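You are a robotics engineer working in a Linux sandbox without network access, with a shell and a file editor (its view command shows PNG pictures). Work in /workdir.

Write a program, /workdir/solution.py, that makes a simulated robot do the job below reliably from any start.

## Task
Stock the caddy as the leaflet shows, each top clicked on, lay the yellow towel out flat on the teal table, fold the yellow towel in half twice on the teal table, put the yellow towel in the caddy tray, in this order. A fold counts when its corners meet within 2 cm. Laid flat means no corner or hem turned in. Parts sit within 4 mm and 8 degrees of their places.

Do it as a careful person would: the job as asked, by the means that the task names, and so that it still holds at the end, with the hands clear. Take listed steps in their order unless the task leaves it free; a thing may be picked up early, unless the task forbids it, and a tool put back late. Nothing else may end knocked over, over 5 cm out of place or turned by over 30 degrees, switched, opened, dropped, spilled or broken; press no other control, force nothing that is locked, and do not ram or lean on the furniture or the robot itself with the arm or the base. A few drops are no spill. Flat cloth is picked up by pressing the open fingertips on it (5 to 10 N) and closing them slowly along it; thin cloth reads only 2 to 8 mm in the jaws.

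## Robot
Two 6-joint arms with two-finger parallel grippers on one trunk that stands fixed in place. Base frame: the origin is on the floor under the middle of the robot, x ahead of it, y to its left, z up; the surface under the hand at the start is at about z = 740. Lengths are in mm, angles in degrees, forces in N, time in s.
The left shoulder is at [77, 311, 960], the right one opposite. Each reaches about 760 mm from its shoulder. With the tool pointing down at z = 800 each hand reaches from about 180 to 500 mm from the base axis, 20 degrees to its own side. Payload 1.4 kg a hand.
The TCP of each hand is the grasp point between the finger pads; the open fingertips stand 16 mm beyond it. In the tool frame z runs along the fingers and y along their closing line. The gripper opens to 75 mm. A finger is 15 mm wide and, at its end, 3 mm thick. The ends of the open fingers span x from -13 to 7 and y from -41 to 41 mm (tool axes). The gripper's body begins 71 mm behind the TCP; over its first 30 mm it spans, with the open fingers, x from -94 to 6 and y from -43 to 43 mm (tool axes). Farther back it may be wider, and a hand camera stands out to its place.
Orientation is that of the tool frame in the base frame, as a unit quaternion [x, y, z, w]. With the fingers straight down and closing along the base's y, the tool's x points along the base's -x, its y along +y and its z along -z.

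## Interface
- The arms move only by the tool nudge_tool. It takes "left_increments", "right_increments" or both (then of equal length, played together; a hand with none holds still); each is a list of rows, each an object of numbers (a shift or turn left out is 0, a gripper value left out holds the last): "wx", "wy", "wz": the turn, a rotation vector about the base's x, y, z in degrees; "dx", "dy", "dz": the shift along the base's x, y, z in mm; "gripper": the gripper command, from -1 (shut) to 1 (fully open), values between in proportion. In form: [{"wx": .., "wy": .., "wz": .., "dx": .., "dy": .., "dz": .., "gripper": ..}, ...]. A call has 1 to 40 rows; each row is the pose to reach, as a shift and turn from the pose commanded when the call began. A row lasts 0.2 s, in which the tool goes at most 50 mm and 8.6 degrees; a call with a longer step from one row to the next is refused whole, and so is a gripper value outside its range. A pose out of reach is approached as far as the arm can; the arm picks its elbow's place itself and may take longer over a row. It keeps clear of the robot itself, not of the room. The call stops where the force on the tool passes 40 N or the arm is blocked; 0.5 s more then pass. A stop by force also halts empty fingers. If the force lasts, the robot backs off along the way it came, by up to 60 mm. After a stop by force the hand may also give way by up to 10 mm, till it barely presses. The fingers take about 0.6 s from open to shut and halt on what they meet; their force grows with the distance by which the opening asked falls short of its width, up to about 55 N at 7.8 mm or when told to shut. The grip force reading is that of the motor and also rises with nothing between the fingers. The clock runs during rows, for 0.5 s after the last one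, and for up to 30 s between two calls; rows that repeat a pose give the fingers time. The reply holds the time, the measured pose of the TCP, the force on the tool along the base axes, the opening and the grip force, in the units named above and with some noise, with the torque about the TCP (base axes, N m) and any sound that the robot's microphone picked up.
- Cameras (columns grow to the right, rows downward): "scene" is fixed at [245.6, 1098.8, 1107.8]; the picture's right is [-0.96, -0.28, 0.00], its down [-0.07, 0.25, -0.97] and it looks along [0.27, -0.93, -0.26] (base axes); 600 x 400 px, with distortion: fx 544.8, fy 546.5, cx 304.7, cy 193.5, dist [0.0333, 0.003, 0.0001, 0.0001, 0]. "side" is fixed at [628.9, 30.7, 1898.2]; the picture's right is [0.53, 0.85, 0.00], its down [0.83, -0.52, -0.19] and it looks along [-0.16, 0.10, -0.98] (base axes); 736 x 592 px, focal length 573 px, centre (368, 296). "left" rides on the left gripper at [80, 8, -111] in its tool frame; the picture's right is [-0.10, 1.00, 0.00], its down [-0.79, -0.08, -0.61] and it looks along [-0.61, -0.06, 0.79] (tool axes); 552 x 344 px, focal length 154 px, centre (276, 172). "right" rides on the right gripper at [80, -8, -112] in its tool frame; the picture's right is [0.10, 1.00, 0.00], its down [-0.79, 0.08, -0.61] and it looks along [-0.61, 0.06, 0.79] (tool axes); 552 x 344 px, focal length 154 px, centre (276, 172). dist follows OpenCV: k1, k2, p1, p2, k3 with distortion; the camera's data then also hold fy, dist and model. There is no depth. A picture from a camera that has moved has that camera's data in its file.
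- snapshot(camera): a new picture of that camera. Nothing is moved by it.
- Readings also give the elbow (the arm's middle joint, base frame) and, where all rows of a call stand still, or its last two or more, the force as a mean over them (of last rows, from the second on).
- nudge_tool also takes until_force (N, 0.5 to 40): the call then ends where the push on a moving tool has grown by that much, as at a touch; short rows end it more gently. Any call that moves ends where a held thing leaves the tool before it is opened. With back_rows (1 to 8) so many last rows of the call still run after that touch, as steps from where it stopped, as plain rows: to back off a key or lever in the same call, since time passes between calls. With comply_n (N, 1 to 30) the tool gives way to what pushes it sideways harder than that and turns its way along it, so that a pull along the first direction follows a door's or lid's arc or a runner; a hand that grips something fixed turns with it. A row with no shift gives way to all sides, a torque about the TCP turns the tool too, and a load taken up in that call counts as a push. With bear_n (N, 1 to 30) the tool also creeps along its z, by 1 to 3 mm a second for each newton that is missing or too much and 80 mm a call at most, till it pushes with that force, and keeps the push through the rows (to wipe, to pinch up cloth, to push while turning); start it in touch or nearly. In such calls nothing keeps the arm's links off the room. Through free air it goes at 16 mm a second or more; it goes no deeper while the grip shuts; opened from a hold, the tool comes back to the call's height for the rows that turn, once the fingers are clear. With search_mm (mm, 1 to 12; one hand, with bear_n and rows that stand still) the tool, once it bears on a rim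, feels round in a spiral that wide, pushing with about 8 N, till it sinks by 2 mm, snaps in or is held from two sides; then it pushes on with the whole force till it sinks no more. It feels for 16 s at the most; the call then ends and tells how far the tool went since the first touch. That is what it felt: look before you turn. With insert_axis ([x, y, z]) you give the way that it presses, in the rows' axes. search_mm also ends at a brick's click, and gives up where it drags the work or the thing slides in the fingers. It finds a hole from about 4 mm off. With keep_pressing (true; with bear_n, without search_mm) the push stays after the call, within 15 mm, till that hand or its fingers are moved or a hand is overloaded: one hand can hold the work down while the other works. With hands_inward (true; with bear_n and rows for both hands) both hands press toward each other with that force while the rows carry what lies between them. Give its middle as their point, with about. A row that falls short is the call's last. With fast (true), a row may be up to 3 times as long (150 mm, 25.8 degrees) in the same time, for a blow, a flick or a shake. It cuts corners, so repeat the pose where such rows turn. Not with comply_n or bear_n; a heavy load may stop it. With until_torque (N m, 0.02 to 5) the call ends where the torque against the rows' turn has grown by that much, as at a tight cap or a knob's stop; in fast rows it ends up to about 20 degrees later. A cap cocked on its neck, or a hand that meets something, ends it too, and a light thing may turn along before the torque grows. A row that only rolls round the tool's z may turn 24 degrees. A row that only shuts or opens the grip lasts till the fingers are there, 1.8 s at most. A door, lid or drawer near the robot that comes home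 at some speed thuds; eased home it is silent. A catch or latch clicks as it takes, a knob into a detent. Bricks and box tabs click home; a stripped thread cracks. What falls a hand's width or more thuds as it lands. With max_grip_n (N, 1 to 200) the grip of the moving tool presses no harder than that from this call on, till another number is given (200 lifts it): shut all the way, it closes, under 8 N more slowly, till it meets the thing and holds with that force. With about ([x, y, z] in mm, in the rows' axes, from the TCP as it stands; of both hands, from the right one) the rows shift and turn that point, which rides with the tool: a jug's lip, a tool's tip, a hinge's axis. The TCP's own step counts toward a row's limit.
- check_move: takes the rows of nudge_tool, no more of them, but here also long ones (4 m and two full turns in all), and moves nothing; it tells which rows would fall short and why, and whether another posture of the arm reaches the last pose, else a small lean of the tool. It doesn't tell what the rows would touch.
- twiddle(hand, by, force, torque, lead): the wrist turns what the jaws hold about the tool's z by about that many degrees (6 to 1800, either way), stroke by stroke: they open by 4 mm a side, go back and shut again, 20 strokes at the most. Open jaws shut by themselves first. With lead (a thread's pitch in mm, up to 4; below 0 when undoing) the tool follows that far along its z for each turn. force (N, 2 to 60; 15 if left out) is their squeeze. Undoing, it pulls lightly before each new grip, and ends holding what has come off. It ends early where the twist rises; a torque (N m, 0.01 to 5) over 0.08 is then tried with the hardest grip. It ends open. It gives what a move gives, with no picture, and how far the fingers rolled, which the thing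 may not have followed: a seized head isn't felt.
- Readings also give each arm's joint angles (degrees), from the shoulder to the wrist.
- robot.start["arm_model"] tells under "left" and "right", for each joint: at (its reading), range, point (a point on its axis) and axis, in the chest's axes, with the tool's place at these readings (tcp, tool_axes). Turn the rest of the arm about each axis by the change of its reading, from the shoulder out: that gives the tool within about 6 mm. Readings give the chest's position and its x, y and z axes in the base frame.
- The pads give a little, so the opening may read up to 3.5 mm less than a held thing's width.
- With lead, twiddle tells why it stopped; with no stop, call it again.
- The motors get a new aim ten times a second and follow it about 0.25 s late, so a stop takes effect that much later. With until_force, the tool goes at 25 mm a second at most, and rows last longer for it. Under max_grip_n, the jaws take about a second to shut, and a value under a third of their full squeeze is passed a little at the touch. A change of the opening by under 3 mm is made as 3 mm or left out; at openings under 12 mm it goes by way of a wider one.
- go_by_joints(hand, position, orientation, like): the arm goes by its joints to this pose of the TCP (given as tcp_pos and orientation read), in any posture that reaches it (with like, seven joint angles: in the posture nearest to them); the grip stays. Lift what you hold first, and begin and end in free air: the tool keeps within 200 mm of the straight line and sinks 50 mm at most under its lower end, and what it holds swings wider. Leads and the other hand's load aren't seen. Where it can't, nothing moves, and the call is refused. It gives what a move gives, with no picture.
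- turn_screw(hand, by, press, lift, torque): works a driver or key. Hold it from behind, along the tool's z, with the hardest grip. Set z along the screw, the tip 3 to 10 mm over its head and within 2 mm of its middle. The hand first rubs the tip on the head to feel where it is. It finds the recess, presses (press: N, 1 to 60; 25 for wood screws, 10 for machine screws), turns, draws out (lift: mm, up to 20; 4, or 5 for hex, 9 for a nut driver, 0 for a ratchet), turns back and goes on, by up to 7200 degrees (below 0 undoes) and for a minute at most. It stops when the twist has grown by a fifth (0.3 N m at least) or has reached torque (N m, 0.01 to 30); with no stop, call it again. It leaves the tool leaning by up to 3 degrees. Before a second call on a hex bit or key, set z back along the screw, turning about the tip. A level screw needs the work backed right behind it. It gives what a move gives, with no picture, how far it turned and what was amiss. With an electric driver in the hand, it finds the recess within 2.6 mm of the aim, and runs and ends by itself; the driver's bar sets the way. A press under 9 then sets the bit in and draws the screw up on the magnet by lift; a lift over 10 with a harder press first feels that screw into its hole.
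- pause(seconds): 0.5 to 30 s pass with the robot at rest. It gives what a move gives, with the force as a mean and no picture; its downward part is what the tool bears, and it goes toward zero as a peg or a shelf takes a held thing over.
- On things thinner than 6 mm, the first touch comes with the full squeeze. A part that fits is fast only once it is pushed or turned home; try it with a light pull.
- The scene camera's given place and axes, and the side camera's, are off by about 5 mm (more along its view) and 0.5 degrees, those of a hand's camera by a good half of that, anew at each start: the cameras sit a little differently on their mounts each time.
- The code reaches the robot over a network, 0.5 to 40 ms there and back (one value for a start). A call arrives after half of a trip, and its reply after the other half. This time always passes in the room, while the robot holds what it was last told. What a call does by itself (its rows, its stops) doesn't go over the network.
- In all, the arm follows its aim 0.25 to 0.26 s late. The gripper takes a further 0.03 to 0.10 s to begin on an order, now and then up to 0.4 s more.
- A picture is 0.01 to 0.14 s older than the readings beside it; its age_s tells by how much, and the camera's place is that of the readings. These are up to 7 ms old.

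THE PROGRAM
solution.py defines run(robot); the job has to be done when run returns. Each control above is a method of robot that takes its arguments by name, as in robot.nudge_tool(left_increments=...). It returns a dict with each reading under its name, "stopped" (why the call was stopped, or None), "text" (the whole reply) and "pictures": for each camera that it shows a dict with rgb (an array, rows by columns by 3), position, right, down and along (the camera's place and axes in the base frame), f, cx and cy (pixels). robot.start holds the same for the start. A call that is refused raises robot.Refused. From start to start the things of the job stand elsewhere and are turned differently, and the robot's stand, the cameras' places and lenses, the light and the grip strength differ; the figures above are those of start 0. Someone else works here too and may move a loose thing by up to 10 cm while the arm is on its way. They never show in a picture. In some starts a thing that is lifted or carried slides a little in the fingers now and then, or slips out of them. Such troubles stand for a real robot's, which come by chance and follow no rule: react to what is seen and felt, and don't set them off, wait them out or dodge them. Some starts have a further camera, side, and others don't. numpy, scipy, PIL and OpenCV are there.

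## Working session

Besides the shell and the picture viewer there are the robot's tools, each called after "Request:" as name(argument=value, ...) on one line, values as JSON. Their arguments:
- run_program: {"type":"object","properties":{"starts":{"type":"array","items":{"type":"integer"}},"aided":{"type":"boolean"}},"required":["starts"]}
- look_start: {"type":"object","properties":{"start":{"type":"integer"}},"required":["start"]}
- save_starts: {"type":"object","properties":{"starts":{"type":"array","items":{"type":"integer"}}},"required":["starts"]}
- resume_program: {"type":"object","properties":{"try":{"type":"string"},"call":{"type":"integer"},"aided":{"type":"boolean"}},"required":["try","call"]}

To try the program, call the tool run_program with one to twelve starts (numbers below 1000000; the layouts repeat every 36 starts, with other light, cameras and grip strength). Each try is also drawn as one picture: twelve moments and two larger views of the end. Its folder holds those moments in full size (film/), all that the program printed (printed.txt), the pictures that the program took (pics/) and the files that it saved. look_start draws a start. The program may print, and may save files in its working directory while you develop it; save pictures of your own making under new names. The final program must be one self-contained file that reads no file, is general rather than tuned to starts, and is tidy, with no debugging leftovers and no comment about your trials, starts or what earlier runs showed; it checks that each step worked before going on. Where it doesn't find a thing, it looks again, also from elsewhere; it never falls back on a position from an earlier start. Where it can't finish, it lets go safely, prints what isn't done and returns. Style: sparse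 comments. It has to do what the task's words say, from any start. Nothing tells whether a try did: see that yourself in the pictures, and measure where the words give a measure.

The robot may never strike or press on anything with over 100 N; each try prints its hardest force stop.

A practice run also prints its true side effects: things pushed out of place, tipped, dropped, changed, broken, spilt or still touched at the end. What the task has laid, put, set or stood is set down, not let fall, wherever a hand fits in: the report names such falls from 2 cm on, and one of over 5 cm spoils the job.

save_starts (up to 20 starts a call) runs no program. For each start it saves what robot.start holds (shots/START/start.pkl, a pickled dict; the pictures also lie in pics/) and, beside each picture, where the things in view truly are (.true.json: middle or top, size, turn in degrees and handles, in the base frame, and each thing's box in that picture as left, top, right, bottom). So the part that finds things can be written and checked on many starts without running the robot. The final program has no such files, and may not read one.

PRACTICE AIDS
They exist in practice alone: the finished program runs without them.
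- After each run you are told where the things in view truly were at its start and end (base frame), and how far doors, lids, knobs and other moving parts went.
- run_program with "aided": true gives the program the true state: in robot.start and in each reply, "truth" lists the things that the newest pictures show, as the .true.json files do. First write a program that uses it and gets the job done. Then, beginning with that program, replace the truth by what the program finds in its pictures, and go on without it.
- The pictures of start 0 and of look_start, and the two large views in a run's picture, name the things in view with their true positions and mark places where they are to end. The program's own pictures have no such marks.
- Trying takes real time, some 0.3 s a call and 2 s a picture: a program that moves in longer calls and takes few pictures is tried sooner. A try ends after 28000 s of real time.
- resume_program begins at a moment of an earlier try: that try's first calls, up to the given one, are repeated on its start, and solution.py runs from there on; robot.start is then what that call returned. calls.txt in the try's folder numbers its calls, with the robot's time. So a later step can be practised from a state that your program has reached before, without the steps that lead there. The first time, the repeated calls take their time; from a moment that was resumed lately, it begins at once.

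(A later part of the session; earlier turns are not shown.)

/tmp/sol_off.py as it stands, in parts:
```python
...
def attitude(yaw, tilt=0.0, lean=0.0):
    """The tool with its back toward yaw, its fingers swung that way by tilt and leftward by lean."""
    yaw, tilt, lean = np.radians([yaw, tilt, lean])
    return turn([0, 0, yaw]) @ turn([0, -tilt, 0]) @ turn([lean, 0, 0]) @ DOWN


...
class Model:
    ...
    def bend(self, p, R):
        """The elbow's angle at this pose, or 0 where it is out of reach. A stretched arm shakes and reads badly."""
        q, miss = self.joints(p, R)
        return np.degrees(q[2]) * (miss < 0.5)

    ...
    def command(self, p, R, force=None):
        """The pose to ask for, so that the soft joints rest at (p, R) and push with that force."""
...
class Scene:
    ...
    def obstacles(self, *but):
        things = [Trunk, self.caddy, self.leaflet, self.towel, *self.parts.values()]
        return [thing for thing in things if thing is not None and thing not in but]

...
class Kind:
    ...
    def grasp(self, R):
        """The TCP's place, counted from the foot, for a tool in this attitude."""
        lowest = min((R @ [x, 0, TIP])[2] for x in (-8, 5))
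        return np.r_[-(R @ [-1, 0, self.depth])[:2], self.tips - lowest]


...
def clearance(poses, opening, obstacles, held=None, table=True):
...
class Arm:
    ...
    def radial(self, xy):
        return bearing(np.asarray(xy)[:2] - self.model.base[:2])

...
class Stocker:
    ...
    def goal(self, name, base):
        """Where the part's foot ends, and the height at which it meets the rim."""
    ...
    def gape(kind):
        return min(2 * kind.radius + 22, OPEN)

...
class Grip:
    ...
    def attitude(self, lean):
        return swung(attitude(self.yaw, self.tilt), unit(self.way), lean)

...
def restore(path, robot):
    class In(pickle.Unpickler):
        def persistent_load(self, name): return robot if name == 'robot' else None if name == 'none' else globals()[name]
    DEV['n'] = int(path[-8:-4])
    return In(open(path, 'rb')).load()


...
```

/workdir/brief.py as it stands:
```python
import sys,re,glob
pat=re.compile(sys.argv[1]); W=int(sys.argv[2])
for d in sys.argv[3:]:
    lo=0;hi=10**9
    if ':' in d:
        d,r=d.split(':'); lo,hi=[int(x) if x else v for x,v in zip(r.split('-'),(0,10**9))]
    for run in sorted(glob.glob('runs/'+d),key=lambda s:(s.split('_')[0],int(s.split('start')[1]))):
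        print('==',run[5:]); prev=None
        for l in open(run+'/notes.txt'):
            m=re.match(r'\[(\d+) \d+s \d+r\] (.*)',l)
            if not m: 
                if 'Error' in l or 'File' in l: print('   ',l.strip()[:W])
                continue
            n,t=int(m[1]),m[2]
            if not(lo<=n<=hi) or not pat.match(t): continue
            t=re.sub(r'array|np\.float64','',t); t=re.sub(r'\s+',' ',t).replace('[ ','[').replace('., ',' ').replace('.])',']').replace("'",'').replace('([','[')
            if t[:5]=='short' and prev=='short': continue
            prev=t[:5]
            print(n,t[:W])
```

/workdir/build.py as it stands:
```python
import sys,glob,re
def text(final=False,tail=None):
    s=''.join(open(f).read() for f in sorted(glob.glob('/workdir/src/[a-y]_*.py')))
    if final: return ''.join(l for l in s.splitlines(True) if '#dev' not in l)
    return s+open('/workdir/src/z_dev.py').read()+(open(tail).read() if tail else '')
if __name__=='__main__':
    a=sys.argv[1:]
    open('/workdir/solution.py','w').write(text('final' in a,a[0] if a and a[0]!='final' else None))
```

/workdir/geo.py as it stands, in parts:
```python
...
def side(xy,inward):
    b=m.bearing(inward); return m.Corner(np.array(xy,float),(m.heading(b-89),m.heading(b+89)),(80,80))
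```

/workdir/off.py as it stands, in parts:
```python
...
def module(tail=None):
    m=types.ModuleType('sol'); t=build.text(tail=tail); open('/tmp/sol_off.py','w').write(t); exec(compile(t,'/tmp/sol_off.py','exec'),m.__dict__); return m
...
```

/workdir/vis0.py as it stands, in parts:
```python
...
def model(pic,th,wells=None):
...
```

```bash
cd /workdir; cat src/d_parts.py; sed -n 1,400p src/c_scene.py | grep -n "class Trunk" -A22
```

```text
class Kind:
    """A turned part: its convex pieces as (radius, height) profiles, the shade, radius and height of its top,
    the shade and height of its side, how high over its foot the fingertips end, and where between them it sits."""

    def __init__(self, pieces, top, side, tips, depth):
        self.top, self.side, self.tips, self.depth = top, side, tips, depth
        self.radius = max(r for piece in pieces for r, _ in piece)
        self.height = max(z for piece in pieces for _, z in piece)
        self.clouds = [rings(piece) for piece in pieces]

    def grasp(self, R):
        """The TCP's place, counted from the foot, for a tool in this attitude."""
        lowest = min((R @ [x, 0, TIP])[2] for x in (-8, 5))
        return np.r_[-(R @ [-1, 0, self.depth])[:2], self.tips - lowest]


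KINDS = {
    "bottle": Kind([[(19.9, 0), (19.9, 70), (17, 76.5), (9, 81.5)], [(8, 81.5), (8, 97.3)]],
                   ("white", 17, 80), ("navy", 38), 38, 0),
    "tin": Kind([[(25.6, 0), (25.6, 38.5), (24.8, 39.7)]], ("cream", 23, 39), ("green", 10), 21, 6),
    "applicator": Kind([[(24, 0), (24, 25), (23, 28.3)], [(6.5, 28.3), (6.5, 38)]], ("grey", 22, 29), ("orange", 10), 17, 10),
    "cap": Kind([[(11.3, 0), (11.3, 17.5), (10.3, 19.2)]], ("purple", 11, 16), ("purple", 10), 3, 8),
    "lid": Kind([[(29.3, 0), (29.3, 11), (28.5, 12.2)]], ("green", 29, 11), ("green", 7), 2, 11),
    "grip": Kind([[(12.7, 0), (14.6, 21), (14.6, 24.5), (12.5, 26.6)]], ("black", 14, 20), ("black", 13), 9, 4),
}


def silhouette(view, kind, origin, axes):
    """Points of a part's outline, their outward normals in the picture and their weights."""
    clouds = [cloud @ axes.T + origin for cloud in kind.clouds]
    hulls = []
    for cloud in clouds:
        pixels = view.project(cloud)
        order = cv2.convexHull(np.float32(pixels), returnPoints=False).ravel()
        along = np.roll(pixels[order], -1, 0) - pixels[order]
        hulls.append((cloud[order], pixels[order], unit(np.c_[along[:, 1], -along[:, 0]]), norm(along, axis=1)))
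    pieces = []
    for hull in hulls:
        corners, _, normals, lengths = hull
        counts = np.clip(lengths / 2.5, 1, 15).astype(int)
        edge = np.repeat(np.arange(len(counts)), counts)
        share = np.concatenate([(np.arange(count) + 0.5) / count for count in counts])
        points = corners[edge] + share[:, None] * (np.roll(corners, -1, 0) - corners)[edge]
        outside = view.sees(points)
        for other in hulls:
            if other is not hull:
                outside &= ((view.project(points)[:, None] - other[1]) * other[2]).sum(2).max(1) > 1
        pieces.append((points[outside], normals[edge][outside], np.minimum(lengths / counts / 2.5, 1)[edge][outside]))
    return [np.concatenate(column) for column in zip(*pieces)]


def match_outline(view, points, normals, trust, span):
    found, size = find_edges(view.rgb, view.project(points), normals, span)
    good = (size > 6) & (sample(view.clear, found + 2 * normals) > 0.9)
    return points, normals, found, trust * good


class Part(Landmark):
    """A part that stands upright, with its foot at a height over the table."""

    def __init__(self, name, xy, foot=0.0):
        super().__init__(xy)
        self.name, self.kind, self.foot = name, KINDS[name], foot

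    @property
    def origin(self):
        return at_height(self.pose, self.foot)

    def clouds(self):
        return [cloud + self.origin for cloud in self.kind.clouds]

    def outline(self, view):
        outline = silhouette(view, self.kind, self.origin, np.eye(3))
        shown = outline[0][:, 2] > TABLE + Caddy.BLOCK + 1 if self.foot else slice(None)
        return [column[shown] for column in outline]

    def match(self, view, span):
        points, normals, trust = self.outline(view)
        distance = norm(self.origin - view.p)
        return match_outline(view, points, normals, trust * np.clip((480 - distance) / 300, 0, 0.6), span)

    def refine(self, views, spans=(4, 3, 2, 2)):
        """Fits the place to the outline in the views; returns the share of the outline that is matched."""
        for span in spans:
            H, g, hits, count = 0.02 * np.eye(2), np.zeros(2), 0, 0
            for view in views:
                match = match_outline(view, *self.outline(view), span)
                miss, weight, gradient, _ = equations(view, *match, 0.35 * span)
                J = gradient[:, :2]
                H, g = H + J.T @ (J * weight[:, None]), g + J.T @ (weight * miss)
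                hits, count = np.add((hits, count), support(view, match))
            self.pose[:2] -= np.linalg.solve(H, g)
        self.first = self.pose.copy()
        return hits / max(count, 15)

    def gap(self, points):
        offset = points - self.origin
        return np.maximum(norm(offset[..., :2], axis=-1) - self.kind.radius, offset[..., 2] - self.kind.height)

    @classmethod
    def search(cls, name, views, grid, others):
        """The best place for the part on the grid, outside the other things, or None."""
        kind, distance = KINDS[name], norm(grid.patch(60), axis=2)
        shade, radius, height = kind.top
        top = grid.average(views, lambda view: view.shade(shade), height, 0.05)[0]
        side = grid.average(views, lambda view: view.shade(kind.side[0]), kind.side[1], 0.05, kind.radius)[0]
        teal = grid.average(views, lambda view: view.teal, 0, 0.05)[0]
        score = (mean_under(top, distance < radius - 1) * (0.5 + mean_under(side, distance < 6))
                 - mean_under(top, (distance > radius + 4) & (distance < radius + 12)) / (1 + (shade != kind.side[0]))
                 - mean_under(teal, distance < kind.radius - 3))
        score *= np.minimum(4 * mean_under(teal, (distance > kind.radius + 4) & (distance < kind.radius + 25)), 1)
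        score[np.min([norm(grid.xy - view.model.base[:2], axis=2) for view in views], axis=0) > 760] = 0
        for other in others:
            score[other.gap(grid.points(0)) < kind.radius - 6] = 0
        found = []
        while len(found) < 3 and score.max() > 0.45:
            xy, best = grid.best(score)
            near = sorted(views, key=lambda view: norm(view.p - at_height(xy, 0)))[:8]
            tries = [cls(name, xy + shift) for shift in ((0, 0), (-6, 0), (6, 0), (0, -6), (0, 6))]
            matched, part = max(((part.refine(near), part) for part in tries), key=lambda item: item[0])
            found.append((best * matched * (matched > 0.4), part))
            part.score = (round(best, 2), round(matched, 2), round(grid.best(np.where(norm(grid.xy - xy, axis=2) < 35, 0, score))[1], 2))  #dev
            part.rival = grid.best(np.where(norm(grid.xy - xy, axis=2) < 35, 0, score))[0]  #dev
            score[(norm(grid.xy - xy, axis=2) < 25) | (score < found[-1][0])] = 0
        best, part = max(found, key=lambda item: item[0], default=(0, None))
        return part if best > 0.28 else None


class Held:
    """A part in the jaws, with its pose in the tool frame and its looks there."""

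    def __init__(self, part, view):
        self.name, self.kind, (p, R) = part.name, part.kind, view.tool()
        self.origin, self.axes = (part.origin - p) @ R, R.T.copy()
        self.looks = np.log(blur(view.rgb, 0.7) + 8)

    def pose(self, tool):
        return tool[0] + tool[1] @ self.origin, tool[1] @ self.axes

    def cover(self, view, mask, value, grow=0):
        for cloud in self.kind.clouds:
            paint(mask, view.project_tool(cloud @ self.axes.T + self.origin), value, grow)

    def has_slid(self, view):
        mask, looks, costs = np.zeros_like(view.clear), np.log(blur(view.rgb, 0.7) + 8), []
        self.cover(view, mask, 1)
        rows, columns = np.nonzero(mask * cv2.erode(view.clear, np.ones((13, 1))))
        for shift in range(-12, 13):
            change = looks[np.clip(rows + shift, 0, len(looks) - 1), columns] - self.looks[rows, columns]
            costs.append(np.minimum(norm(change - np.median(change, axis=0), axis=1), 0.5).mean())
        return min(costs[11:14]) - min(costs) > 0.02 or min(costs) > 0.4

    def fit(self, view, moved):
        """Fits a slide and a turn in the jaws to the outline; returns the share of it that is matched, and the pose."""
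        tool, firmness = view.tool(), np.diag(np.array([2.0, 0.6, 8.0, np.radians(3)]) ** -2)
        slide = np.column_stack([np.cross([0, 1, 0], self.axes[:, 2]), [0, 1, 0], self.axes[:, 2]])
        for span in (4, 3, 3, 2, 2, 2):
            swing = turn([0, moved[3], 0])
            origin, axes = swing @ self.origin + slide @ moved[:3], swing @ self.axes
            match = match_outline(view, *silhouette(view, self.kind, tool[0] + tool[1] @ origin, tool[1] @ axes), span)
            miss, weight, gradient, _ = equations(view, *match, 0.35 * span)
            J = np.c_[gradient @ tool[1] @ slide, (gradient * np.cross(tool[1][:, 1], match[0] - tool[0])).sum(1)]
            moved = moved - np.linalg.solve(J.T @ (J * weight[:, None]) + firmness, J.T @ (weight * miss) + firmness @ moved)
        hits, count = support(view, match)
        return hits / max(count, 10) - 0.005 * moved @ firmness @ moved, origin, axes, moved

    def follow(self, view):
        """Keeps the pose up to date. Returns False where the part has slid and its outline isn't found."""
        if not self.has_slid(view):
            return True
        fits = [self.fit(view, np.array([x, 0, z, 0.0])) for z in (0, -4, -8, -12) for x in (0, -4, 4)]
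        matched, self.origin, self.axes, moved = max(fits, key=lambda fit: fit[0])
        note("SLID", self.name, matched, moved * [1, 1, 1, 57.3])  #dev
        self.looks = np.log(blur(view.rgb, 0.7) + 8)
        return matched > 0.55


class Heap:
    """The room that the towel takes up."""

    def __init__(self, outline, height=45.0):
        self.corners = cv2.convexHull(np.float32(outline))[:, 0].astype(float)
        along = unit(np.roll(self.corners, -1, 0) - self.corners)
        self.normals, self.height = np.c_[along[:, 1], -along[:, 0]], height

    def gap(self, points):
        beside = (points[..., :2] @ self.normals.T - (self.corners * self.normals).sum(1)).max(-1)
        return np.maximum(beside, points[..., 2] - TABLE - np.clip(3 - 0.4 * beside, 3, self.height))

    @classmethod
    def search(cls, views):
        grid = Grid((120, -800), (900, 700), 5)
        yellow, seen = grid.average(views, lambda view: view.shade("yellow"), 12, 0.02)
        count, labels, stats, _ = cv2.connectedComponentsWithStats(np.uint8((yellow > 0.5 * seen) & (seen > 0.3)))
        if count < 2 or stats[1:, 4].max() < 200:
            return None
        return cls(grid.xy[labels == 1 + np.argmax(stats[1:, 4])])


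class Leaflet(Landmark):
    """The leaflet's stand, a tent of card; its place is the middle of its front edge."""

    WIDTH, DEPTH, HEIGHT = 420.0, 193.0, 265.0

    def gap(self, points):
        x, y, z = np.moveaxis(self.local(points), -1, 0)
        across, rise = unit(np.array([self.HEIGHT, self.DEPTH / 2]))
        return np.maximum((np.abs(x - self.DEPTH / 2) - self.DEPTH / 2) * across + z * rise, np.abs(y) - self.WIDTH / 2)

    @classmethod
    def search(cls, views):
        grid = Grid((300, -400), (950, 900), 5)
        white, teal = (grid.average(views, lambda view: view.shade(name), 0, 0.05)[0] for name in ("white", "teal"))
        patch, found = grid.patch(280), []
        for yaw in range(-40, 41, 2):
            x, beyond = patch @ heading(yaw), np.abs(patch @ heading(yaw + 90)) - cls.WIDTH / 2
            score = (mean_under(white - teal, (x > 0) & (x < 30) & (beyond < 0))
                     + mean_under(teal - white, (x < 0) & (x > -25) & (beyond < 0))
                     + 0.3 * mean_under(teal - white, (x > 0) & (x < 60) & (beyond > 0) & (beyond < 25)))
            found.append((*grid.best(score), yaw))
        xy, score, yaw = max(found, key=lambda item: item[1])
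        return cls(xy, np.radians(yaw)) if score > 0.6 else None
```

```bash
cd /workdir; cat off.py; cat geo.py | head -40; grep -n "Trunk" src/*.py; ls runs/027_start13 runs/027_start20 | head -60; python3 brief.py 'survey' 330 '027_start13' '027_start20' '027_start17'
```

```text
import os; os.environ['OMP_NUM_THREADS']='1'; os.environ['OPENBLAS_NUM_THREADS']='1'
import build,types,pickle,sys,numpy as np,cv2
def module(tail=None):
    m=types.ModuleType('sol'); t=build.text(tail=tail); open('/tmp/sol_off.py','w').write(t); exec(compile(t,'/tmp/sol_off.py','exec'),m.__dict__); return m
def calls(run):
    out=[]
    with open(f'/workdir/runs/{run}/calls.pkl','rb') as f:
        while True:
            try: out.append(pickle.load(f))
            except Exception: break
    return out
def decode(r):
    r=dict(r); r['pictures']={k:dict(p,rgb=cv2.imdecode(p['rgb'],1)) for k,p in r.get('pictures',{}).items()}; return r
class End(BaseException): pass
class Replay:
    class Refused(Exception): pass
    def __init__(s,run,m,stop=None):
        s.c=calls(run); s.m=m; s.start=decode(s.c[0][2]); s.i=0; s.stop=stop or len(s.c); m.DEV['n']=0; s.see(s.start)
    def see(s,r):
        if 'truth' in r: s.m.DEV['truth']={t['name']:t for t in r['truth']}
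        s.m.DEV['time']=r.get('time',s.m.DEV['time'])
    def __getattr__(s,name):
        def call(**a):
            s.i+=1; s.m.DEV['n']=s.i
            if s.i>=min(s.stop+1,len(s.c)): raise End('end')
            n,aa,r=s.c[s.i]
            if n!=name or aa.get('camera')!=a.get('camera'): raise End(f'diverged at {s.i}: {n} vs {name}')
            if 'refused' in r: raise s.Refused(r['refused'])
            s.see(r); return decode(r)
        return call
from off import *
import json
m=module(); m.note=lambda *a:None
class Fake:
    class Refused(Exception): pass
    def __init__(s,st): s.start=pickle.load(open(f'/workdir/shots/{st}/start.pkl','rb'))
def folder(cx,cy,st=0,back=160):
    c=m.Cell(Fake(st)); s=c.scene; s.caddy=m.Caddy((cx,cy)); s.leaflet=m.Leaflet((cx+back,cy+80))
    s.edges['near']=m.TableEdge((cx-169,0),(-1,0),1300)
    for n,f in (('bottle',11),('applicator',11),('tin',11),('cap',95),('grip',39),('lid',40)):
        base={'cap':'bottle','grip':'applicator','lid':'tin'}.get(n,n); s.parts[n]=m.Part(n,s.caddy.well(base),f)
    return m.Folder(c)
LAY=[(320,155),(320,305),(320,405),(370,155),(370,355),(420,155),(420,305),(420,405),(470,305),(470,355)]
def side(xy,inward):
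    b=m.bearing(inward); return m.Corner(np.array(xy,float),(m.heading(b-89),m.heading(b+89)),(80,80))
src/b_view.py:54:class Trunk:
src/b_view.py:129:        self.clear = (mask * ~Trunk.hides(self.p, rays)).astype(np.float32)
src/c_scene.py:159:        things = [Trunk, self.caddy, self.leaflet, self.towel, *self.parts.values()]
src/f_look.py:71:                           scene.obstacles(scene.parts.get(name), scene.towel, Trunk))
src/g_stock.py:54:            if force and clearance([arm.model.command(p, R, -force * UP)], opening, [Trunk], table=False) < 12:
src/i_towel.py:79:                gain = sight * ~Trunk.hides(p + R @ shift, rays) * sharpness(rays) ** 2
src/i_towel.py:139:                    [arm.model.command(*grip.pose(), -grip.PRESS * UP)], grip.opening, [Trunk], table=False) - 7)
runs/027_start13:
calls.pkl
calls.txt
film
film.png
notes.txt
pics
printed.txt
solution.py
state_0021.pkl
state_0044.pkl
state_0066.pkl
state_0085.pkl

runs/027_start20:
calls.pkl
calls.txt
film
film.png
notes.txt
pics
printed.txt
solution.py
state_0021.pkl
state_0041.pkl
state_0063.pkl
state_0065.pkl
state_0067.pkl
state_0086.pkl
state_0115.pkl
state_0134.pkl
state_0146.pkl
state_0159.pkl
state_0171.pkl
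state_0183.pkl
state_0195.pkl
state_0208.pkl
state_0221.pkl
== 027_start13
21 survey caddy [317.1 198.4 -0. ] off [-2.9 -6.6 0. ] leaflet [505. 320. 0.1] {bottle: [530.9, 56.9]), tin: [332.2, -146.2]), applicator: [396. , -62.2]), cap: [345.6, 6.1]), lid: [227.1, -169.5]), grip: [194.7, 2.5])}
== 027_start20
21 survey caddy [321. 407.5 0. ] off [1. 2.5 0. ] leaflet [515. 510. -0.2] {bottle: [555.5, 179.1]), tin: [329.7, 28.2]), applicator: [303.5, 207.7]), cap: [438.1, 202.1]), lid: [539.8, 59.2]), grip: [382.9, 96.2])}
== 027_start17
21 survey caddy [368.7 204.5 -0. ] off [-1.3 -0.5 0. ] leaflet [650. 235. -0.2] {bottle: [461.9, -86. ]), tin: [319.5, -7.2]), applicator: [526.1, -143. ]), cap: [564.2, 10.4]), lid: [339.9, -89.6]), grip: [288.3, -169.7])}
```

```bash
cd /workdir; cat src/c_scene.py
```

```text
TOWARD_TEAL = np.array([-1.0, 0.5, 0.5])


class Landmark:
    """Something at rest on the table, with a place (x, y, yaw) that the pictures refine."""

    SPREAD = np.array([40.0, 40.0, 1e-4])

    def __init__(self, xy, yaw=0.0):
        self.pose = np.array([xy[0], xy[1], yaw], float)
        self.first = self.pose.copy()

    @property
    def xy(self):
        return self.pose[:2].copy()

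    def world(self, local):
        return np.asarray(local, float) @ turn([0, 0, self.pose[2]]).T + at_height(self.pose, 0)

    def local(self, points):
        return (points - at_height(self.pose, 0)) @ turn([0, 0, self.pose[2]])

    def slope(self, points, gradient):
        return np.c_[gradient[:, :2], (gradient * np.cross(UP, points - at_height(self.pose, 0))).sum(1)]

    def border(self, view):
        """Points, tangents and trust along the thing's border with the teal top."""
        return np.zeros((0, 3)), np.zeros((0, 3)), np.zeros(0)

    def match(self, view, span):
        """Model points in sight, their normals, the edges found there and the trust in each."""
        points, tangents, trust = self.border(view)
        seen = view.sees(points)
        points, trust, (at, normals) = points[seen], trust[seen], view.across(points[seen], tangents[seen])
        found, size = find_edges(view.rgb, at, normals, span, TOWARD_TEAL)
        good = (size > 8) & (sample(view.teal, found + 2.5 * normals) > 0.5)
        good &= sample(view.clear, found - 3 * normals) > 0.9
        return points, normals, found, trust * good * self.accepts(view, found - 2 * normals)

    def accepts(self, view, inside):
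        return sample(view.teal, inside) < 0.5


class TableEdge(Landmark):
    def __init__(self, xy, outward, length):
        super().__init__(xy)
        self.outward, self.length = np.array([*outward, 0.0]), length

    def border(self, view):
        along = np.cross(self.outward, UP)
        points = self.world(line(-along * self.length / 2, along * self.length / 2, int(self.length / 20)))
        above = (self.world(np.zeros(3)) - view.p) @ self.outward > 15
        points = points[above & (norm(points - view.p, axis=1) < 750)]
        return points, np.tile(along, (len(points), 1)), np.full(len(points), 0.5)


class Caddy(Landmark):
    SPREAD = np.array([40.0, 40.0, np.radians(3)])
    HALF = np.array([113.0, 148.0])
    WALL, BLOCK, FLOOR = 28.5, 23.7, 8.0
    TRAY = (0, 35, FLOOR)
    WELLS = {"bottle": (72, -113, 20.8), "applicator": (0, -113, 24.8), "tin": (-72, -113, 26.8)}

    def __init__(self, xy, yaw=0.0):
        super().__init__(xy, yaw)
        self.filled = set()

    def well(self, name):
        return self.world([*self.WELLS[name][:2], self.BLOCK])

    def border(self, view):
        (x, y), eye, pieces = self.HALF, self.local(view.p)[:2], []
        for a, b, top in (((x, y), (-x, y), self.WALL), ((-x, y), (-x, -72), self.WALL),
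                          ((-x, -84), (-x, -y), self.BLOCK), ((-x, -y), (x, -y), self.BLOCK),
                          ((x, -y), (x, -84), self.BLOCK), ((x, -72), (x, y), self.WALL)):
            along, count = unit(np.subtract(b, a)), int(norm(np.subtract(b, a)) / 10)
            height = 0.0 if (eye - a) @ [along[1], -along[0]] > 0 else top
            pieces.append((line((*a, height), (*b, height), count, 0.04), np.tile([*along, 0], (count, 1)),
                           np.full(count, 1.0 if height else 0.3)))
        points, tangents, trust = (np.concatenate(column) for column in zip(*pieces))
        return self.world(points), tangents @ turn([0, 0, self.pose[2]]).T, trust

    def accepts(self, view, inside):
        return sample(view.wood, inside) > 0.5

    def gap(self, points):
        local = self.local(points)
        block = (np.abs(local) - [*self.HALF, self.BLOCK + 1]).max(-1)
        aside = np.abs(local - self.TRAY)[..., :2].max(-1)
        solid = np.minimum(block, np.maximum(aside - 113, local[..., 2] - self.WALL - 1.5))
        return np.maximum(solid, np.minimum(102 - aside, local[..., 2] - self.FLOOR))

    def match(self, view, span):
        matches = [super().match(view, span)]
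        for name, (_, _, radius) in self.WELLS.items():
            if span <= 3 and name not in self.filled and norm(self.well(name) - view.p) < 420:
                rim = rings([(radius, 0)], 24)
                rim = rim[view.sees(rim + self.well(name))]
                at, normals = view.across(rim + self.well(name), np.cross(UP, rim) / radius)
                found, size = find_edges(view.rgb, at, normals, span, np.full(3, 1 / 3))
                good = (size > 8) & (sample(view.wood, found + 2 * normals) > 0.5)
                matches.append((rim + self.well(name), normals, found, 1.0 * good))
        return tuple(np.concatenate(column) for column in zip(*matches))

    def refine(self, views):
        for span in (8, 6, 4, 3, 2):
            H, g = np.diag([0.01, 0.01, 10.0]), np.zeros(3)
            for view in views:
                match = self.match(view, span)
                miss, weight, gradient, _ = equations(view, *match, 0.3 * span)
                J = self.slope(match[0], gradient)
                H, g = H + J.T @ (J * weight[:, None]), g + J.T @ (weight * miss)
            self.pose -= np.linalg.solve(H, g)
        self.first = self.pose.copy()

    @classmethod
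    def search(cls, views, yaws=(0,)):
        grid = Grid((120, -400), (800, 800), 4)
        wood, teal = (grid.average(views, pick, 22)[0] for pick in (lambda v: v.wood, lambda v: v.teal))
        patch, found = grid.patch(220), []
        for yaw in yaws:
            beyond = (np.abs(patch @ np.array([heading(yaw), heading(yaw + 90)]).T) - cls.HALF).max(2)
            score = mean_under(wood - teal, beyond < 0) + 0.5 * mean_under(teal - wood, (beyond >= 0) & (beyond < 30))
            found.append((*grid.best(score), yaw))
        xy, score, yaw = max(found, key=lambda item: item[1])
        return cls(xy, np.radians(yaw)) if score > 0.25 else None


def support(view, match, within=1.2):
    """How many of a match's points lie on an edge, and how many were in sight."""
    points, normals, found, trust = match
    miss = np.abs(((view.project(points) - found) * normals).sum(1))
    return int(((trust > 0) & (miss < within)).sum()), len(points)


def equations(view, points, normals, found, trust, scale=0.6):
    miss = ((view.project(points) - found) * normals).sum(1)
    gradient = view.gradient(points, normals)
    by_camera = np.c_[-gradient, np.cross(gradient, points - view.p)]
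    return miss, trust / (scale ** 2 + miss ** 2), gradient, by_camera


class Scene:
    """What is known of the table, kept in step with the arms' calibration by a bundle adjustment."""

    def __init__(self, models):
        self.models, self.views, self.kept = list(models), [], 0
        self.caddy, self.edges, self.parts = None, {}, {}
        self.leaflet, self.towel = None, None
        self.columns, self.covariance = {}, None
        self.random = np.random.default_rng(0)

    def landmarks(self):
        return [self.caddy, *self.edges.values(), *(part for part in self.parts.values() if part.foot == 0)]

    def obstacles(self, *but):
        things = [Trunk, self.caddy, self.leaflet, self.towel, *self.parts.values()]
        return [thing for thing in things if thing is not None and thing not in but]

    def doubt(self, view):
        """The covariance of the view's pose against the caddy."""
        if self.covariance is None:
            spread = view.slope * view.model.SPREAD
            return spread @ spread.T + np.diag([20.0, 20.0, 0, 0, 0, 0]) ** 2 + view.slack
        anchor = self.caddy if self.caddy in self.columns else self.views[0].marks[0][0]
        J = np.zeros((6, len(self.covariance)))
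        J[:, self.columns[view.model]] = view.slope
        J[:2, self.columns[anchor]] = -np.eye(3)[:2]
        return J @ self.covariance @ J.T + view.slack

    def scatter(self, view, doubt):
        """Tries many poses for a view whose pose is still far off, and keeps the best."""
        points, tangents, _ = (np.concatenate(c) for c in zip(*(m.border(view) for m in self.landmarks())))
        seen = view.sees(points)
        if seen.sum() < 15:
            return
        normals, offsets = view.across(points[seen], tangents[seen])[1], points[seen] - view.p
        root, mean, spread = np.linalg.cholesky(doubt), np.zeros(6), 1.3 * np.eye(6)
        for sigma in (5, 4, 3, 2, 1.5, 1.2):
            teal, draws = blur(view.teal, sigma), mean + self.random.standard_normal((500, 6)) @ spread.T
            moves = draws @ root.T
            frames = np.array([turn(move[3:]) @ view.R for move in moves])
            at = view.pixels((offsets - moves[:, None, :3]) @ frames)
            score = (sample(teal, at + 1.5 * sigma * normals) - sample(teal, at - 1.5 * sigma * normals)).sum(1)
            elite = draws[np.argsort(0.3 * (draws ** 2).sum(1) - score)[:30]]
            mean, spread = elite.mean(0), np.linalg.cholesky(1.5 * np.cov(elite.T) + 1e-3 * np.eye(6))
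        view.play = root @ mean
        view.place()

    def register(self, view):
        """Finds the view's pose from the things in it, and leaves out those that aren't where they were."""
        doubt = 2 * self.doubt(view)
        blur_px = view.focal * np.sqrt(np.trace(doubt[3:, 3:]) + np.trace(doubt[:3, :3]) / 300 ** 2)
        if blur_px > 3.5:
            self.scatter(view, doubt)
        landmarks, firmness = self.landmarks(), np.linalg.inv(doubt)
        for span in (6, 4, 3, 3, 2, 2)[0 if blur_px > 3.5 else 2:]:
            matches = [landmark.match(view, span) for landmark in landmarks]
            joined = [np.concatenate(column) for column in zip(*matches)]
            for _ in range(2):
                miss, weight, _, J = equations(view, *joined, 0.3 * span)
                view.play = view.play - np.linalg.solve(J.T @ (J * weight[:, None]) + firmness,
                                                        J.T @ (weight * miss) + firmness @ view.play)
                view.place()
        view.marks = []
        for landmark, match in zip(landmarks, matches):
            self.mark(view, landmark, match)

    @staticmethod
    def mark(view, landmark, match):
        hits, count = support(view, match)
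        if hits >= max(6, 0.4 * count):
            good = match[3] > 0
            view.marks.append((landmark, landmark.local(match[0][good]), *(item[good] for item in match[1:])))

    def add(self, view):
        self.register(view)
        if view.marks:
            self.views.append(view)
            del self.views[self.kept:max(self.kept, len(self.views) - 24)]
            for old in self.views[:-9] if self.kept else ():
                old.forget()
            self.adjust()

    def adjust(self, rounds=2):
        landmarks = list({id(mark[0]): mark[0] for view in self.views for mark in view.marks}.values())
        blocks = ([(m, "errors", m.MEAN, np.diag(m.SPREAD ** -2.0)) for m in self.models]
                  + [(m, "pose", m.first, np.diag(m.SPREAD ** -2.0)) for m in landmarks]
                  + [(v, "play", np.zeros(6), np.linalg.inv(v.slack)) for v in self.views])
        ends = np.cumsum([len(block[2]) for block in blocks])
        columns = {block[0]: np.arange(end - len(block[2]), end) for block, end in zip(blocks, ends)}
        for _ in range(rounds):
            H, g = np.zeros((ends[-1], ends[-1])), np.zeros(ends[-1])

            def include(where, J, weight, miss):
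                H[np.ix_(where, where)] += J.T @ (J * weight[:, None])
                g[where] += J.T @ (weight * miss)

            for owner, name, mean, firmness in blocks:
                H[np.ix_(columns[owner], columns[owner])] += firmness
                g[columns[owner]] += firmness @ (getattr(owner, name) - mean)
            for model in self.models:
                if model.fingers is not None:
                    shift, axes = model.eye()
                    J = axes.T @ np.c_[-np.eye(3), np.cross(np.eye(3), shift).T]
                    include(columns[model][6:12], J, np.array([4.0, 4.0, 1.0]), -shift @ axes - model.fingers)
            for view in self.views:
                for landmark, local, normals, found, trust in view.marks:
                    points = landmark.world(local)
                    miss, weight, gradient, J = equations(view, points, normals, found, trust)
                    include(np.r_[columns[view.model], columns[landmark], columns[view]],
                            np.c_[J @ view.slope, landmark.slope(points, gradient), J], weight, miss)
            scale = np.diag(H) ** -0.5
            covariance = scale[:, None] * np.linalg.inv(H * np.outer(scale, scale)) * scale
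            step = covariance @ g
            for owner, name, _, _ in blocks:
                setattr(owner, name, getattr(owner, name) - step[columns[owner]])
            for view in self.views:
                view.place()
        self.columns, self.covariance = columns, covariance

    def find_table(self, views):
        """The near and the side edges of the teal top."""
        grid = Grid((40, -1100), (1000, 1100), 3)
        teal, seen = grid.average(views, lambda view: view.teal, 0, 0.02)

        def rise(axis, sign, part):
            inner, outer = np.roll(teal, -4 * sign, axis), np.roll(seen - teal, 4 * sign, axis)
            score = blur((inner * outer * part).sum(1 - axis)[:, None], 1.5)[12:-12, 0]
            return grid.low[axis] + grid.step * (12 + np.argmax(score)), score.max() * grid.step

        near, length = rise(0, 1, grid.xy[..., 0] < self.caddy.xy[0])
        if length > 120:
            self.edges["near"] = TableEdge((near, self.caddy.xy[1] - 300), (-1, 0), 1300)
        for name, sign in (("right", 1), ("left", -1)):
            y, length = rise(1, sign, sign * (self.caddy.xy[1] - grid.xy[..., 1]) > 200)
            if length > 150:
                self.edges[name] = TableEdge((near + 330, y), (0, -sign), 600)
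```

```bash
cd /workdir; sed -n 50,75p src/b_view.py; cat > t53.py <<'EOF'
from off import *
m=module(); m.note=lambda *a:None
class Replay:
    class Refused(Exception): pass
    def __init__(s): pass
for run,n,name,base in (('027_start20',134,'lid','tin'),('027_start13',85,'grip','applicator')):
    st=m.restore(f'runs/{run}/state_{n:04d}.pkl',Replay())
    part=st.scene.parts[name]; arm=st.cell.left
    print(run,name,part.xy,{k:p.xy for k,p in st.scene.parts.items()})
    for foot,opening,but,force in ((part.origin,st.gape(part.kind),[part],0),(st.goal(name,base)[0],2*part.kind.radius+9,[part,st.scene.parts.get(base)],26)):
      print('foot',foot)
      for arm in st.cell.arms[:2 if force==0 else 1]:
        for tilt in (-20,-10,0,10,20,28,40):
            row=[]
            for turned in range(-120,121,15):
                R=m.attitude(arm.radial(foot)+turned,tilt); p=foot+part.kind.grasp(R)
                room=m.clearance([(p,R)],opening,st.scene.obstacles(*but))
                tr=m.clearance([arm.model.command(p,R,-force*m.UP)],opening,[m.Trunk],table=False) if force else 0
                row.append('%3d/%3d/%3d'%(room,tr,min(arm.model.bend(p,R),arm.model.bend(p+45*m.UP,R)+6)))
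            print(arm.side[0],tilt,' '.join(row))
EOF
python3 t53.py
```

```text
    offset = steps[inner] + 0.25 * np.clip((before - after) / np.minimum(before - 2 * peak + after, -1e-6), -2, 2)
    return at + offset[:, None] * normals, np.where(best == inner, peak, 0)


class Trunk:
    """The slab that carries the robot's shoulders."""

    FRONT, TOP, SIDE = 152.0, 885.0, 400.0

    @classmethod
    def gap(cls, points):
        return np.maximum(points[..., 0] - cls.FRONT, points[..., 2] - cls.TOP)

    @classmethod
    def hides(cls, eye, rays):
        x, y = (eye[k] + rays[..., k] * (cls.TOP - eye[2]) / np.minimum(rays[..., 2], -1e-3) for k in (0, 1))
        return (eye[2] > cls.TOP) & (x < cls.FRONT + 3) & (x > -200) & (np.abs(y) < cls.SIDE)


class View:
    """A picture of a hand camera, with its pose and the edges that were matched in it."""

    TEAL = np.array([-0.31, -0.02])
    # Ranges of red, blue and lightness.
    SHADES = {"teal": ((-9, -0.16), (-0.15, 0.2), (-1.2, 9)), "wood": ((0.15, 0.6), (-0.7, -0.2), (-9, 9)),
              "yellow": ((-0.1, 0.45), (-9, -0.65), (-9, 9)), "cream": ((-0.14, 0.18), (-0.65, -0.22), (0.15, 9)),
027_start20 lid [539.6  59.6] {'lid': array([539.6,  59.6]), 'bottle': array([393.6, 294.7]), 'cap': array([393.7, 294.7]), 'applicator': array([321.3, 295. ]), 'grip': array([321. , 294.6]), 'tin': array([248.1, 295.5])}
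foot [539.6  59.6 740. ]
l -20  32/  0/ 69  35/  0/ 51  32/  0/  0  32/  0/  0  32/  0/  0  35/  0/  0  35/  0/  0  35/  0/  0  35/  0/  0  35/  0/  0  35/  0/  0  35/  0/  0  35/  0/  0  35/  0/  0  35/  0/  0  35/  0/ 53  35/  0/ 70
l -10  46/  0/ 62  46/  0/ 49  46/  0/  6  43/  0/  0  43/  0/  0  46/  0/  0  46/  0/  0  46/  0/  0  46/  0/  0  46/  0/  0  46/  0/  0  46/  0/  0  46/  0/  0  46/  0/  0  46/  0/ 19  46/  0/ 50  46/  0/ 63
l 0  57/  0/  0  57/  0/ 44  57/  0/ 29  54/  0/  0  54/  0/  0  54/  0/  0  57/  0/  0  57/  0/  0  57/  0/  0  57/  0/  0  57/  0/  0  57/  0/  0  57/  0/  0  57/  0/  0  57/  0/ 30  57/  0/ 45  57/  0/ 52
l 10  56/  0/  0  56/  0/ 31  56/  0/ 32  56/  0/ 32  56/  0/ 33  56/  0/ 33  56/  0/ 34  56/  0/ 34  56/  0/ 34  56/  0/ 34  56/  0/ 34  56/  0/ 33  56/  0/ 33  56/  0/ 32  56/  0/ 32  56/  0/ 31  56/  0/  0
l 20  53/  0/  0  53/  0/  0  53/  0/ 29  53/  0/ 45  53/  0/ 53  53/  0/ 59  53/  0/ 63  53/  0/ 66  53/  0/ 66  53/  0/ 65  53/  0/ 63  53/  0/ 59  53/  0/ 53  53/  0/ 45  53/  0/ 27  53/  0/  0  53/  0/  0
l 28  50/  0/  0  50/  0/  0  50/  0/  6  50/  0/ 50  50/  0/ 63  50/  0/ 71  50/  0/ 77  50/  0/ 81  50/  0/ 82  50/  0/ 80  50/  0/ 77  50/  0/ 71  50/  0/ 62  50/  0/ 49  50/  0/  6  50/  0/  0  50/  0/  0
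l 40  28/  0/  0  28/  0/  0  28/  0/  0  28/  0/ 54  28/  0/ 73  28/  0/ 85  28/  0/ 93  28/  0/ 98  28/  0/ 99  28/  0/ 98  28/  0/ 93  28/  0/ 85  24/  0/ 72  17/  0/ 53  21/  0/  0  25/  0/  0  28/  0/  0
r -20  32/  0/  0  35/  0/  0  35/  0/  0  35/  0/  0  35/  0/  0  35/  0/  0  35/  0/  0  35/  0/  0  35/  0/  0  35/  0/  0  35/  0/  0  35/  0/  0  35/  0/  0  35/  0/  0  35/  0/  0  35/  0/  0  35/  0/  0
r -10  43/  0/  0  46/  0/  0  46/  0/  0  46/  0/  0  46/  0/  0  46/  0/  0  46/  0/  0  46/  0/  0  46/  0/  0  46/  0/  0  46/  0/  0  46/  0/  0  46/  0/  0  46/  0/  0  46/  0/  0  46/  0/  0  46/  0/  0
r 0  54/  0/  0  55/  0/  0  57/  0/  0  57/  0/  0  57/  0/  0  57/  0/  0  57/  0/  0  57/  0/  0  57/  0/  0  57/  0/  0  57/  0/  0  57/  0/  0  57/  0/  0  57/  0/  0  57/  0/  0  57/  0/  0  55/  0/  0
r 10  56/  0/  0  56/  0/  0  56/  0/  0  56/  0/  0  56/  0/  0  56/  0/  0  56/  0/  0  56/  0/  0  56/  0/  0  56/  0/  0  56/  0/  0  56/  0/  0  56/  0/  0  56/  0/  0  56/  0/  0  56/  0/  0  56/  0/  0
r 20  53/  0/  0  53/  0/  0  53/  0/  0  53/  0/  0  53/  0/  0  53/  0/  0  53/  0/  0  53/  0/  0  53/  0/  0  53/  0/  0  53/  0/  0  53/  0/  0  53/  0/  0  53/  0/  0  53/  0/  0  53/  0/  0  53/  0/  0
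r 28  50/  0/  0  50/  0/  0  50/  0/  0  50/  0/  0  50/  0/  0  50/  0/  0  50/  0/  0  50/  0/  6  50/  0/ 28  50/  0/  6  50/  0/  0  50/  0/  0  50/  0/  0  50/  0/  0  50/  0/  0  50/  0/  0  50/  0/  0
r 40  28/  0/  0  28/  0/  0  28/  0/  0  28/  0/  0  28/  0/  0  28/  0/ 43  28/  0/ 58  27/  0/ 65  20/  0/ 67  19/  0/ 64  24/  0/ 57  28/  0/ 41  28/  0/  0  28/  0/  0  28/  0/  0  28/  0/  0  28/  0/  0
foot [248.1 295.5 777.7]
l -20 -12/-55/160   8/-20/153  10/ 18/147   7/ 38/141   5/ 50/135   1/ 46/131   0/ 44/128   4/ 44/126   4/ 47/125   4/ 43/126   0/ 40/128   2/ 40/131   4/ 42/135   7/ 42/140  10/ 23/146  10/ -9/153  -9/-45/160
l -10  -7/-52/159  10/-26/155  10/  7/150   8/ 24/146   5/ 31/142   4/ 21/139   7/ 15/137   9/ 12/135   9/ 14/135   9/ 11/135   7/ 11/137   5/ 15/139   4/ 23/142   8/ 27/146  10/ 13/150  10/-16/155  -4/-47/159
l 0  -1/-40/157  10/-26/155  10/  0/152   8/  9/150   7/ 10/148   7/ -5/146   9/ -8/145   9/ -9/144   9/ -7/144   9/ -6/144   9/ -6/145   8/ -5/146   7/  1/148   8/ 11/150  10/  4/152  10/-18/155   0/-41/157
l 10   4/-29/  0  10/-19/153  10/ -2/153   8/ -2/153   9/-11/153  -3/-18/153  -6/-16/153  -6/-13/153  -6/-10/153  -6/-10/153  -6/-11/153  -6/-13/153  10/-13/153   8/ -2/153  10/ -1/153  10/-13/153   6/-28/153
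l 20  11/-10/  0  10/ -6/149  10/  2/152   8/ -8/154   7/-30/156 -13/-32/158 -28/-29/160 -28/-25/161 -28/-22/161 -28/-21/161 -28/-24/160 -17/-27/158   1/-27/156   8/-10/154  10/  0/152   9/ -2/150  12/ -7/  0
l 28  11/  5/  0  10/  6/  0  10/  8/150  11/ -8/154   1/-39/158 -24/-49/162 -38/-46/165 -47/-40/167 -47/-36/168 -47/-37/167 -41/-40/165 -28/-43/162  -4/-42/159  11/-11/155  10/  6/150   9/  9/  0  11/  9/  0
l 40   7/ 30/  0   8/ 25/  0  10/ 20/  0  11/  0/152  -4/-45/160 -38/-75/167 -54/-72/  0 -66/-55/  0 -66/-41/  0 -66/-50/  0 -56/-66/  0 -43/-71/167 -11/-54/160  11/ -5/153  10/ 18/  0   9/ 28/  0   7/ 33/  0
027_start13 grip [194.7   3.3] {'tin': array([ 332.4, -147.3]), 'lid': array([ 226.4, -169.9]), 'grip': array([194.7,   3.3]), 'bottle': array([389.2,  86.1]), 'cap': array([388.7,  85.9]), 'applicator': array([317.4,  86.4])}
foot [194.7   3.3 740. ]
l -20 -72/  0/130 -74/  0/121 -77/  0/112 -73/  0/104 -63/  0/ 96 -43/  0/ 89 -18/  0/ 84  -5/  0/ 81   1/  0/ 80   6/  0/ 81   4/  0/ 85   5/  0/ 91   7/  0/ 98   7/  0/106   4/  0/115   5/  0/124   7/  0/133
l -10 -64/  0/127 -66/  0/122 -70/  0/116 -68/  0/110 -57/  0/104 -40/  0/100 -17/  0/ 96  -6/  0/ 94  -3/  0/ 94  -5/  0/ 95  -5/  0/ 97  -5/  0/101  -5/  0/106  -5/  0/112  -5/  0/118  -5/  0/124  -4/  0/129
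l 0 -54/  0/  0 -55/  0/121 -61/  0/118 -59/  0/115 -51/  0/112 -36/  0/110 -16/  0/108  -8/  0/107 -18/  0/107 -18/  0/107 -18/  0/109 -18/  0/111 -18/  0/113 -18/  0/116 -18/  0/119 -18/  0/122 -18/  0/125
l 10 -42/  0/  0 -44/  0/119 -51/  0/119 -51/  0/119 -45/  0/119 -32/  0/119 -15/  0/119 -10/  0/119 -25/  0/119 -36/  0/119 -36/  0/119 -36/  0/119 -36/  0/119 -36/  0/119 -36/  0/119 -36/  0/119 -36/  0/119
l 20 -28/  0/  0 -31/  0/116 -39/  0/119 -40/  0/122 -37/  0/125 -28/  0/127 -14/  0/129 -12/  0/130 -33/  0/131 -58/  0/130 -58/  0/129 -58/  0/127 -58/  0/124 -58/  0/121 -58/  0/118 -58/  0/115 -52/  0/  0
l 28 -16/  0/  0 -19/  0/  0 -28/  0/118 -31/  0/124 -30/  0/129 -23/  0/134 -12/  0/137 -13/  0/139 -40/  0/139 -64/  0/138 -78/  0/136 -78/  0/132 -78/  0/127 -78/  0/122 -78/  0/116 -78/  0/110 -60/  0/  0
l 40   2/  0/  0   0/  0/  0 -10/  0/115 -16/  0/125 -18/  0/134 -16/  0/142 -11/  0/147 -15/  0/151 -45/  0/151 -80/  0/150 -96/  0/146 -103/  0/139 -107/  0/131 -107/  0/121 -100/  0/112 -92/  0/  0 -71/  0/  0
r -20   7/  0/126   4/  0/117   5/  0/108   7/  0/ 99   7/  0/ 91   4/  0/ 83   4/  0/ 77   6/  0/ 74   1/  0/ 73  -5/  0/ 74 -19/  0/ 78 -43/  0/ 85 -64/  0/ 92 -74/  0/101 -77/  0/110 -74/  0/119 -72/  0/128
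r -10  -4/  0/124  -5/  0/118  -5/  0/111  -5/  0/105  -5/  0/ 99  -5/  0/ 95  -5/  0/ 91  -5/  0/ 89  -3/  0/ 88  -6/  0/ 89 -18/  0/ 92 -41/  0/ 96 -58/  0/101 -68/  0/106 -70/  0/113 -66/  0/119 -65/  0/125
r 0 -18/  0/120 -18/  0/117 -18/  0/113 -18/  0/110 -18/  0/107 -18/  0/105 -18/  0/103 -18/  0/102 -18/  0/102  -8/  0/102 -17/  0/103 -37/  0/105 -51/  0/108 -59/  0/111 -60/  0/114 -55/  0/117 -54/  0/  0
r 10 -36/  0/114 -36/  0/114 -36/  0/114 -36/  0/114 -36/  0/114 -36/  0/114 -36/  0/114 -36/  0/114 -25/  0/114 -10/  0/114 -16/  0/114 -33/  0/114 -45/  0/114 -51/  0/114 -51/  0/114 -44/  0/114 -42/  0/  0
r 20 -52/  0/  0 -58/  0/111 -58/  0/114 -58/  0/117 -58/  0/120 -58/  0/123 -58/  0/125 -57/  0/126 -32/  0/126 -11/  0/126 -14/  0/124 -28/  0/122 -37/  0/120 -40/  0/117 -39/  0/113 -31/  0/110 -29/  0/  0
r 28 -61/  0/  0 -78/  0/107 -78/  0/113 -78/  0/119 -78/  0/124 -78/  0/129 -78/  0/133 -64/  0/135 -39/  0/135 -13/  0/134 -13/  0/132 -24/  0/128 -30/  0/123 -31/  0/118 -28/  0/112 -19/  0/  0 -17/  0/  0
r 40 -72/  0/  0 -93/  0/  0 -101/  0/110 -107/  0/120 -107/  0/129 -103/  0/137 -96/  0/143 -79/  0/146 -44/  0/147 -14/  0/146 -11/  0/142 -17/  0/136 -18/  0/128 -16/  0/118  -9/  0/108   0/  0/  0   2/  0/  0
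foot [317.4  86.4 776. ]
l -20  15/ -8/128  18/  0/119  19/ 18/110  19/ 44/102  16/ 77/ 94   8/114/ 87   3/128/ 82  -3/121/ 79 -12/113/ 78  -9/107/ 79 -12/102/ 83  -7/ 99/ 89 -12/ 90/ 96 -17/ 81/104  -6/ 77/113   1/ 76/122   6/ 76/131
l -10  15/  3/125  17/  9/119  17/ 24/113  18/ 45/107  10/ 73/102   7/105/ 97   3/115/ 94   0/102/ 92 -13/ 89/ 91 -10/ 79/ 92 -11/ 73/ 95  -7/ 71/ 99 -13/ 64/104 -13/ 60/109  -2/ 60/115   2/ 66/121   7/ 75/127
l 0  15/ 18/  0  15/ 21/118  16/ 31/115  11/ 47/112   7/ 69/109   7/ 95/107   5/100/105   0/ 80/104  -5/ 62/104  -5/ 49/105  -5/ 42/106  -3/ 41/108  -5/ 36/110  -7/ 37/113  -3/ 44/116   5/ 57/119   7/ 74/122
l 10  15/ 34/  0  15/ 37/116  12/ 41/116   5/ 50/116   7/ 66/116   8/ 85/116   8/ 83/116   3/ 56/116   0/ 34/116   4/ 17/116   5/  9/116   5/  9/116   4/  8/116   0/ 14/116   3/ 29/116   6/ 50/116   9/ 76/116
l 20  15/ 51/  0  14/ 56/113   4/ 53/116   2/ 55/119   6/ 63/122  11/ 72/125   9/ 63/126   8/ 31/127   8/  4/128  13/-11/127  14/-19/126  14/-17/124  13/-14/121   8/ -5/118   8/ 15/115   9/ 45/112  11/ 76/  0
l 28  11/ 64/  0   7/ 69/  0  -1/ 64/115   1/ 61/121   7/ 63/126  10/ 62/131  12/ 45/134  12/ 10/136  14/-15/137  13/-32/136   6/-37/133   6/-36/129  10/-31/125  14/-19/119  13/  7/113  12/ 43/108  11/ 74/  0
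l 40   1/ 84/  0  -2/ 85/  0  -6/ 83/112   1/ 72/122   8/ 65/132  13/ 50/139  16/ 20/145  18/-18/148  19/-43/149   3/-58/148  -4/-63/143  -4/-58/137   0/-55/129  15/-34/119  18/  0/110  16/ 38/  0  14/ 69/  0
```

```bash
cd /workdir; cat dump.py; python3 dump.py 027_start17 79 80 81 | cut -c1-420 | head -40
```

```text
import sys,pickle,numpy as np
from off import calls
np.set_printoptions(precision=1,suppress=True,linewidth=200)
if __name__=='__main__':
    c=calls(sys.argv[1])
    for n in map(int,sys.argv[2:]):
        name,a,r=c[n]; b=next(x[2] for x in c[n-1::-1] if 'left_tcp_pos' in x[2])
        print('---',n,name,{k:(len(v) if isinstance(v,list) else v) for k,v in a.items()},'t',b.get('time'),'->',r.get('time'),str(r.get('stopped'))[:60])
        for s in('left','right'):
            if s+'_increments' in a:
                rows=a[s+'_increments']; print(s,'last row',np.array(list(rows[-1].values())),'moved',np.subtract(r[s+'_tcp_pos'],b[s+'_tcp_pos']),'to',r[s+'_tcp_pos'],'w',r[s+'_grip_width'],'q',r[s+'_joint angles'])
        print([l[:300] for l in r['text'].splitlines() if not any(l.startswith(k) for k in('left_','right_','time','chest','truth'))][:4])
--- 79 nudge_tool {'left_increments': 2} t 136.5 -> 137.6 None
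left last row [-0.   0.1 40.1 -0.  -0.   0.   0.2] moved [-12.    6.7   9.8] to [563.0, 18.7, 791.9] w 45.0 q [30.5, 80.4, 0.0, 17.0, 61.9, 98.4, 15.6]
["left joints allow a turn about the tool's z of: [0.0, -100.0]"]
--- 80 nudge_tool {'left_increments': 18} t 137.6 -> 143.6 stopped in row 18 (left hand): the arm was blocked; the comm
left last row [-311.5  398.9  149.7   -3.4   28.    34.7    0.2] moved [-312.9  385.6  159.3] to [250.1, 404.3, 951.2] w 45.0 q [-27.3, 3.1, 0.0, 109.2, 73.3, 90.6, -4.6]
["left joints allow a turn about the tool's z of: [120.0, -130.0]", 'stops so far: 1', 'stopped in row 18 (left hand): the arm was blocked; the commanded pose is now the measured one']
--- 81 nudge_tool {'right_increments': 22} t 143.6 -> 148.5 None
right last row [ 323.7  449.2 -124.9    5.   -33.    49.7    0.2] moved [ 324.6  449.7 -121.5] to [574.5, 11.4, 821.9] w 44.8 q [30.9, 57.9, 0.0, 60.2, 23.9, 89.1, 0.7]
["right joints allow a turn about the tool's z of: [120.0, -120.0]", 'stops so far: 1']
```

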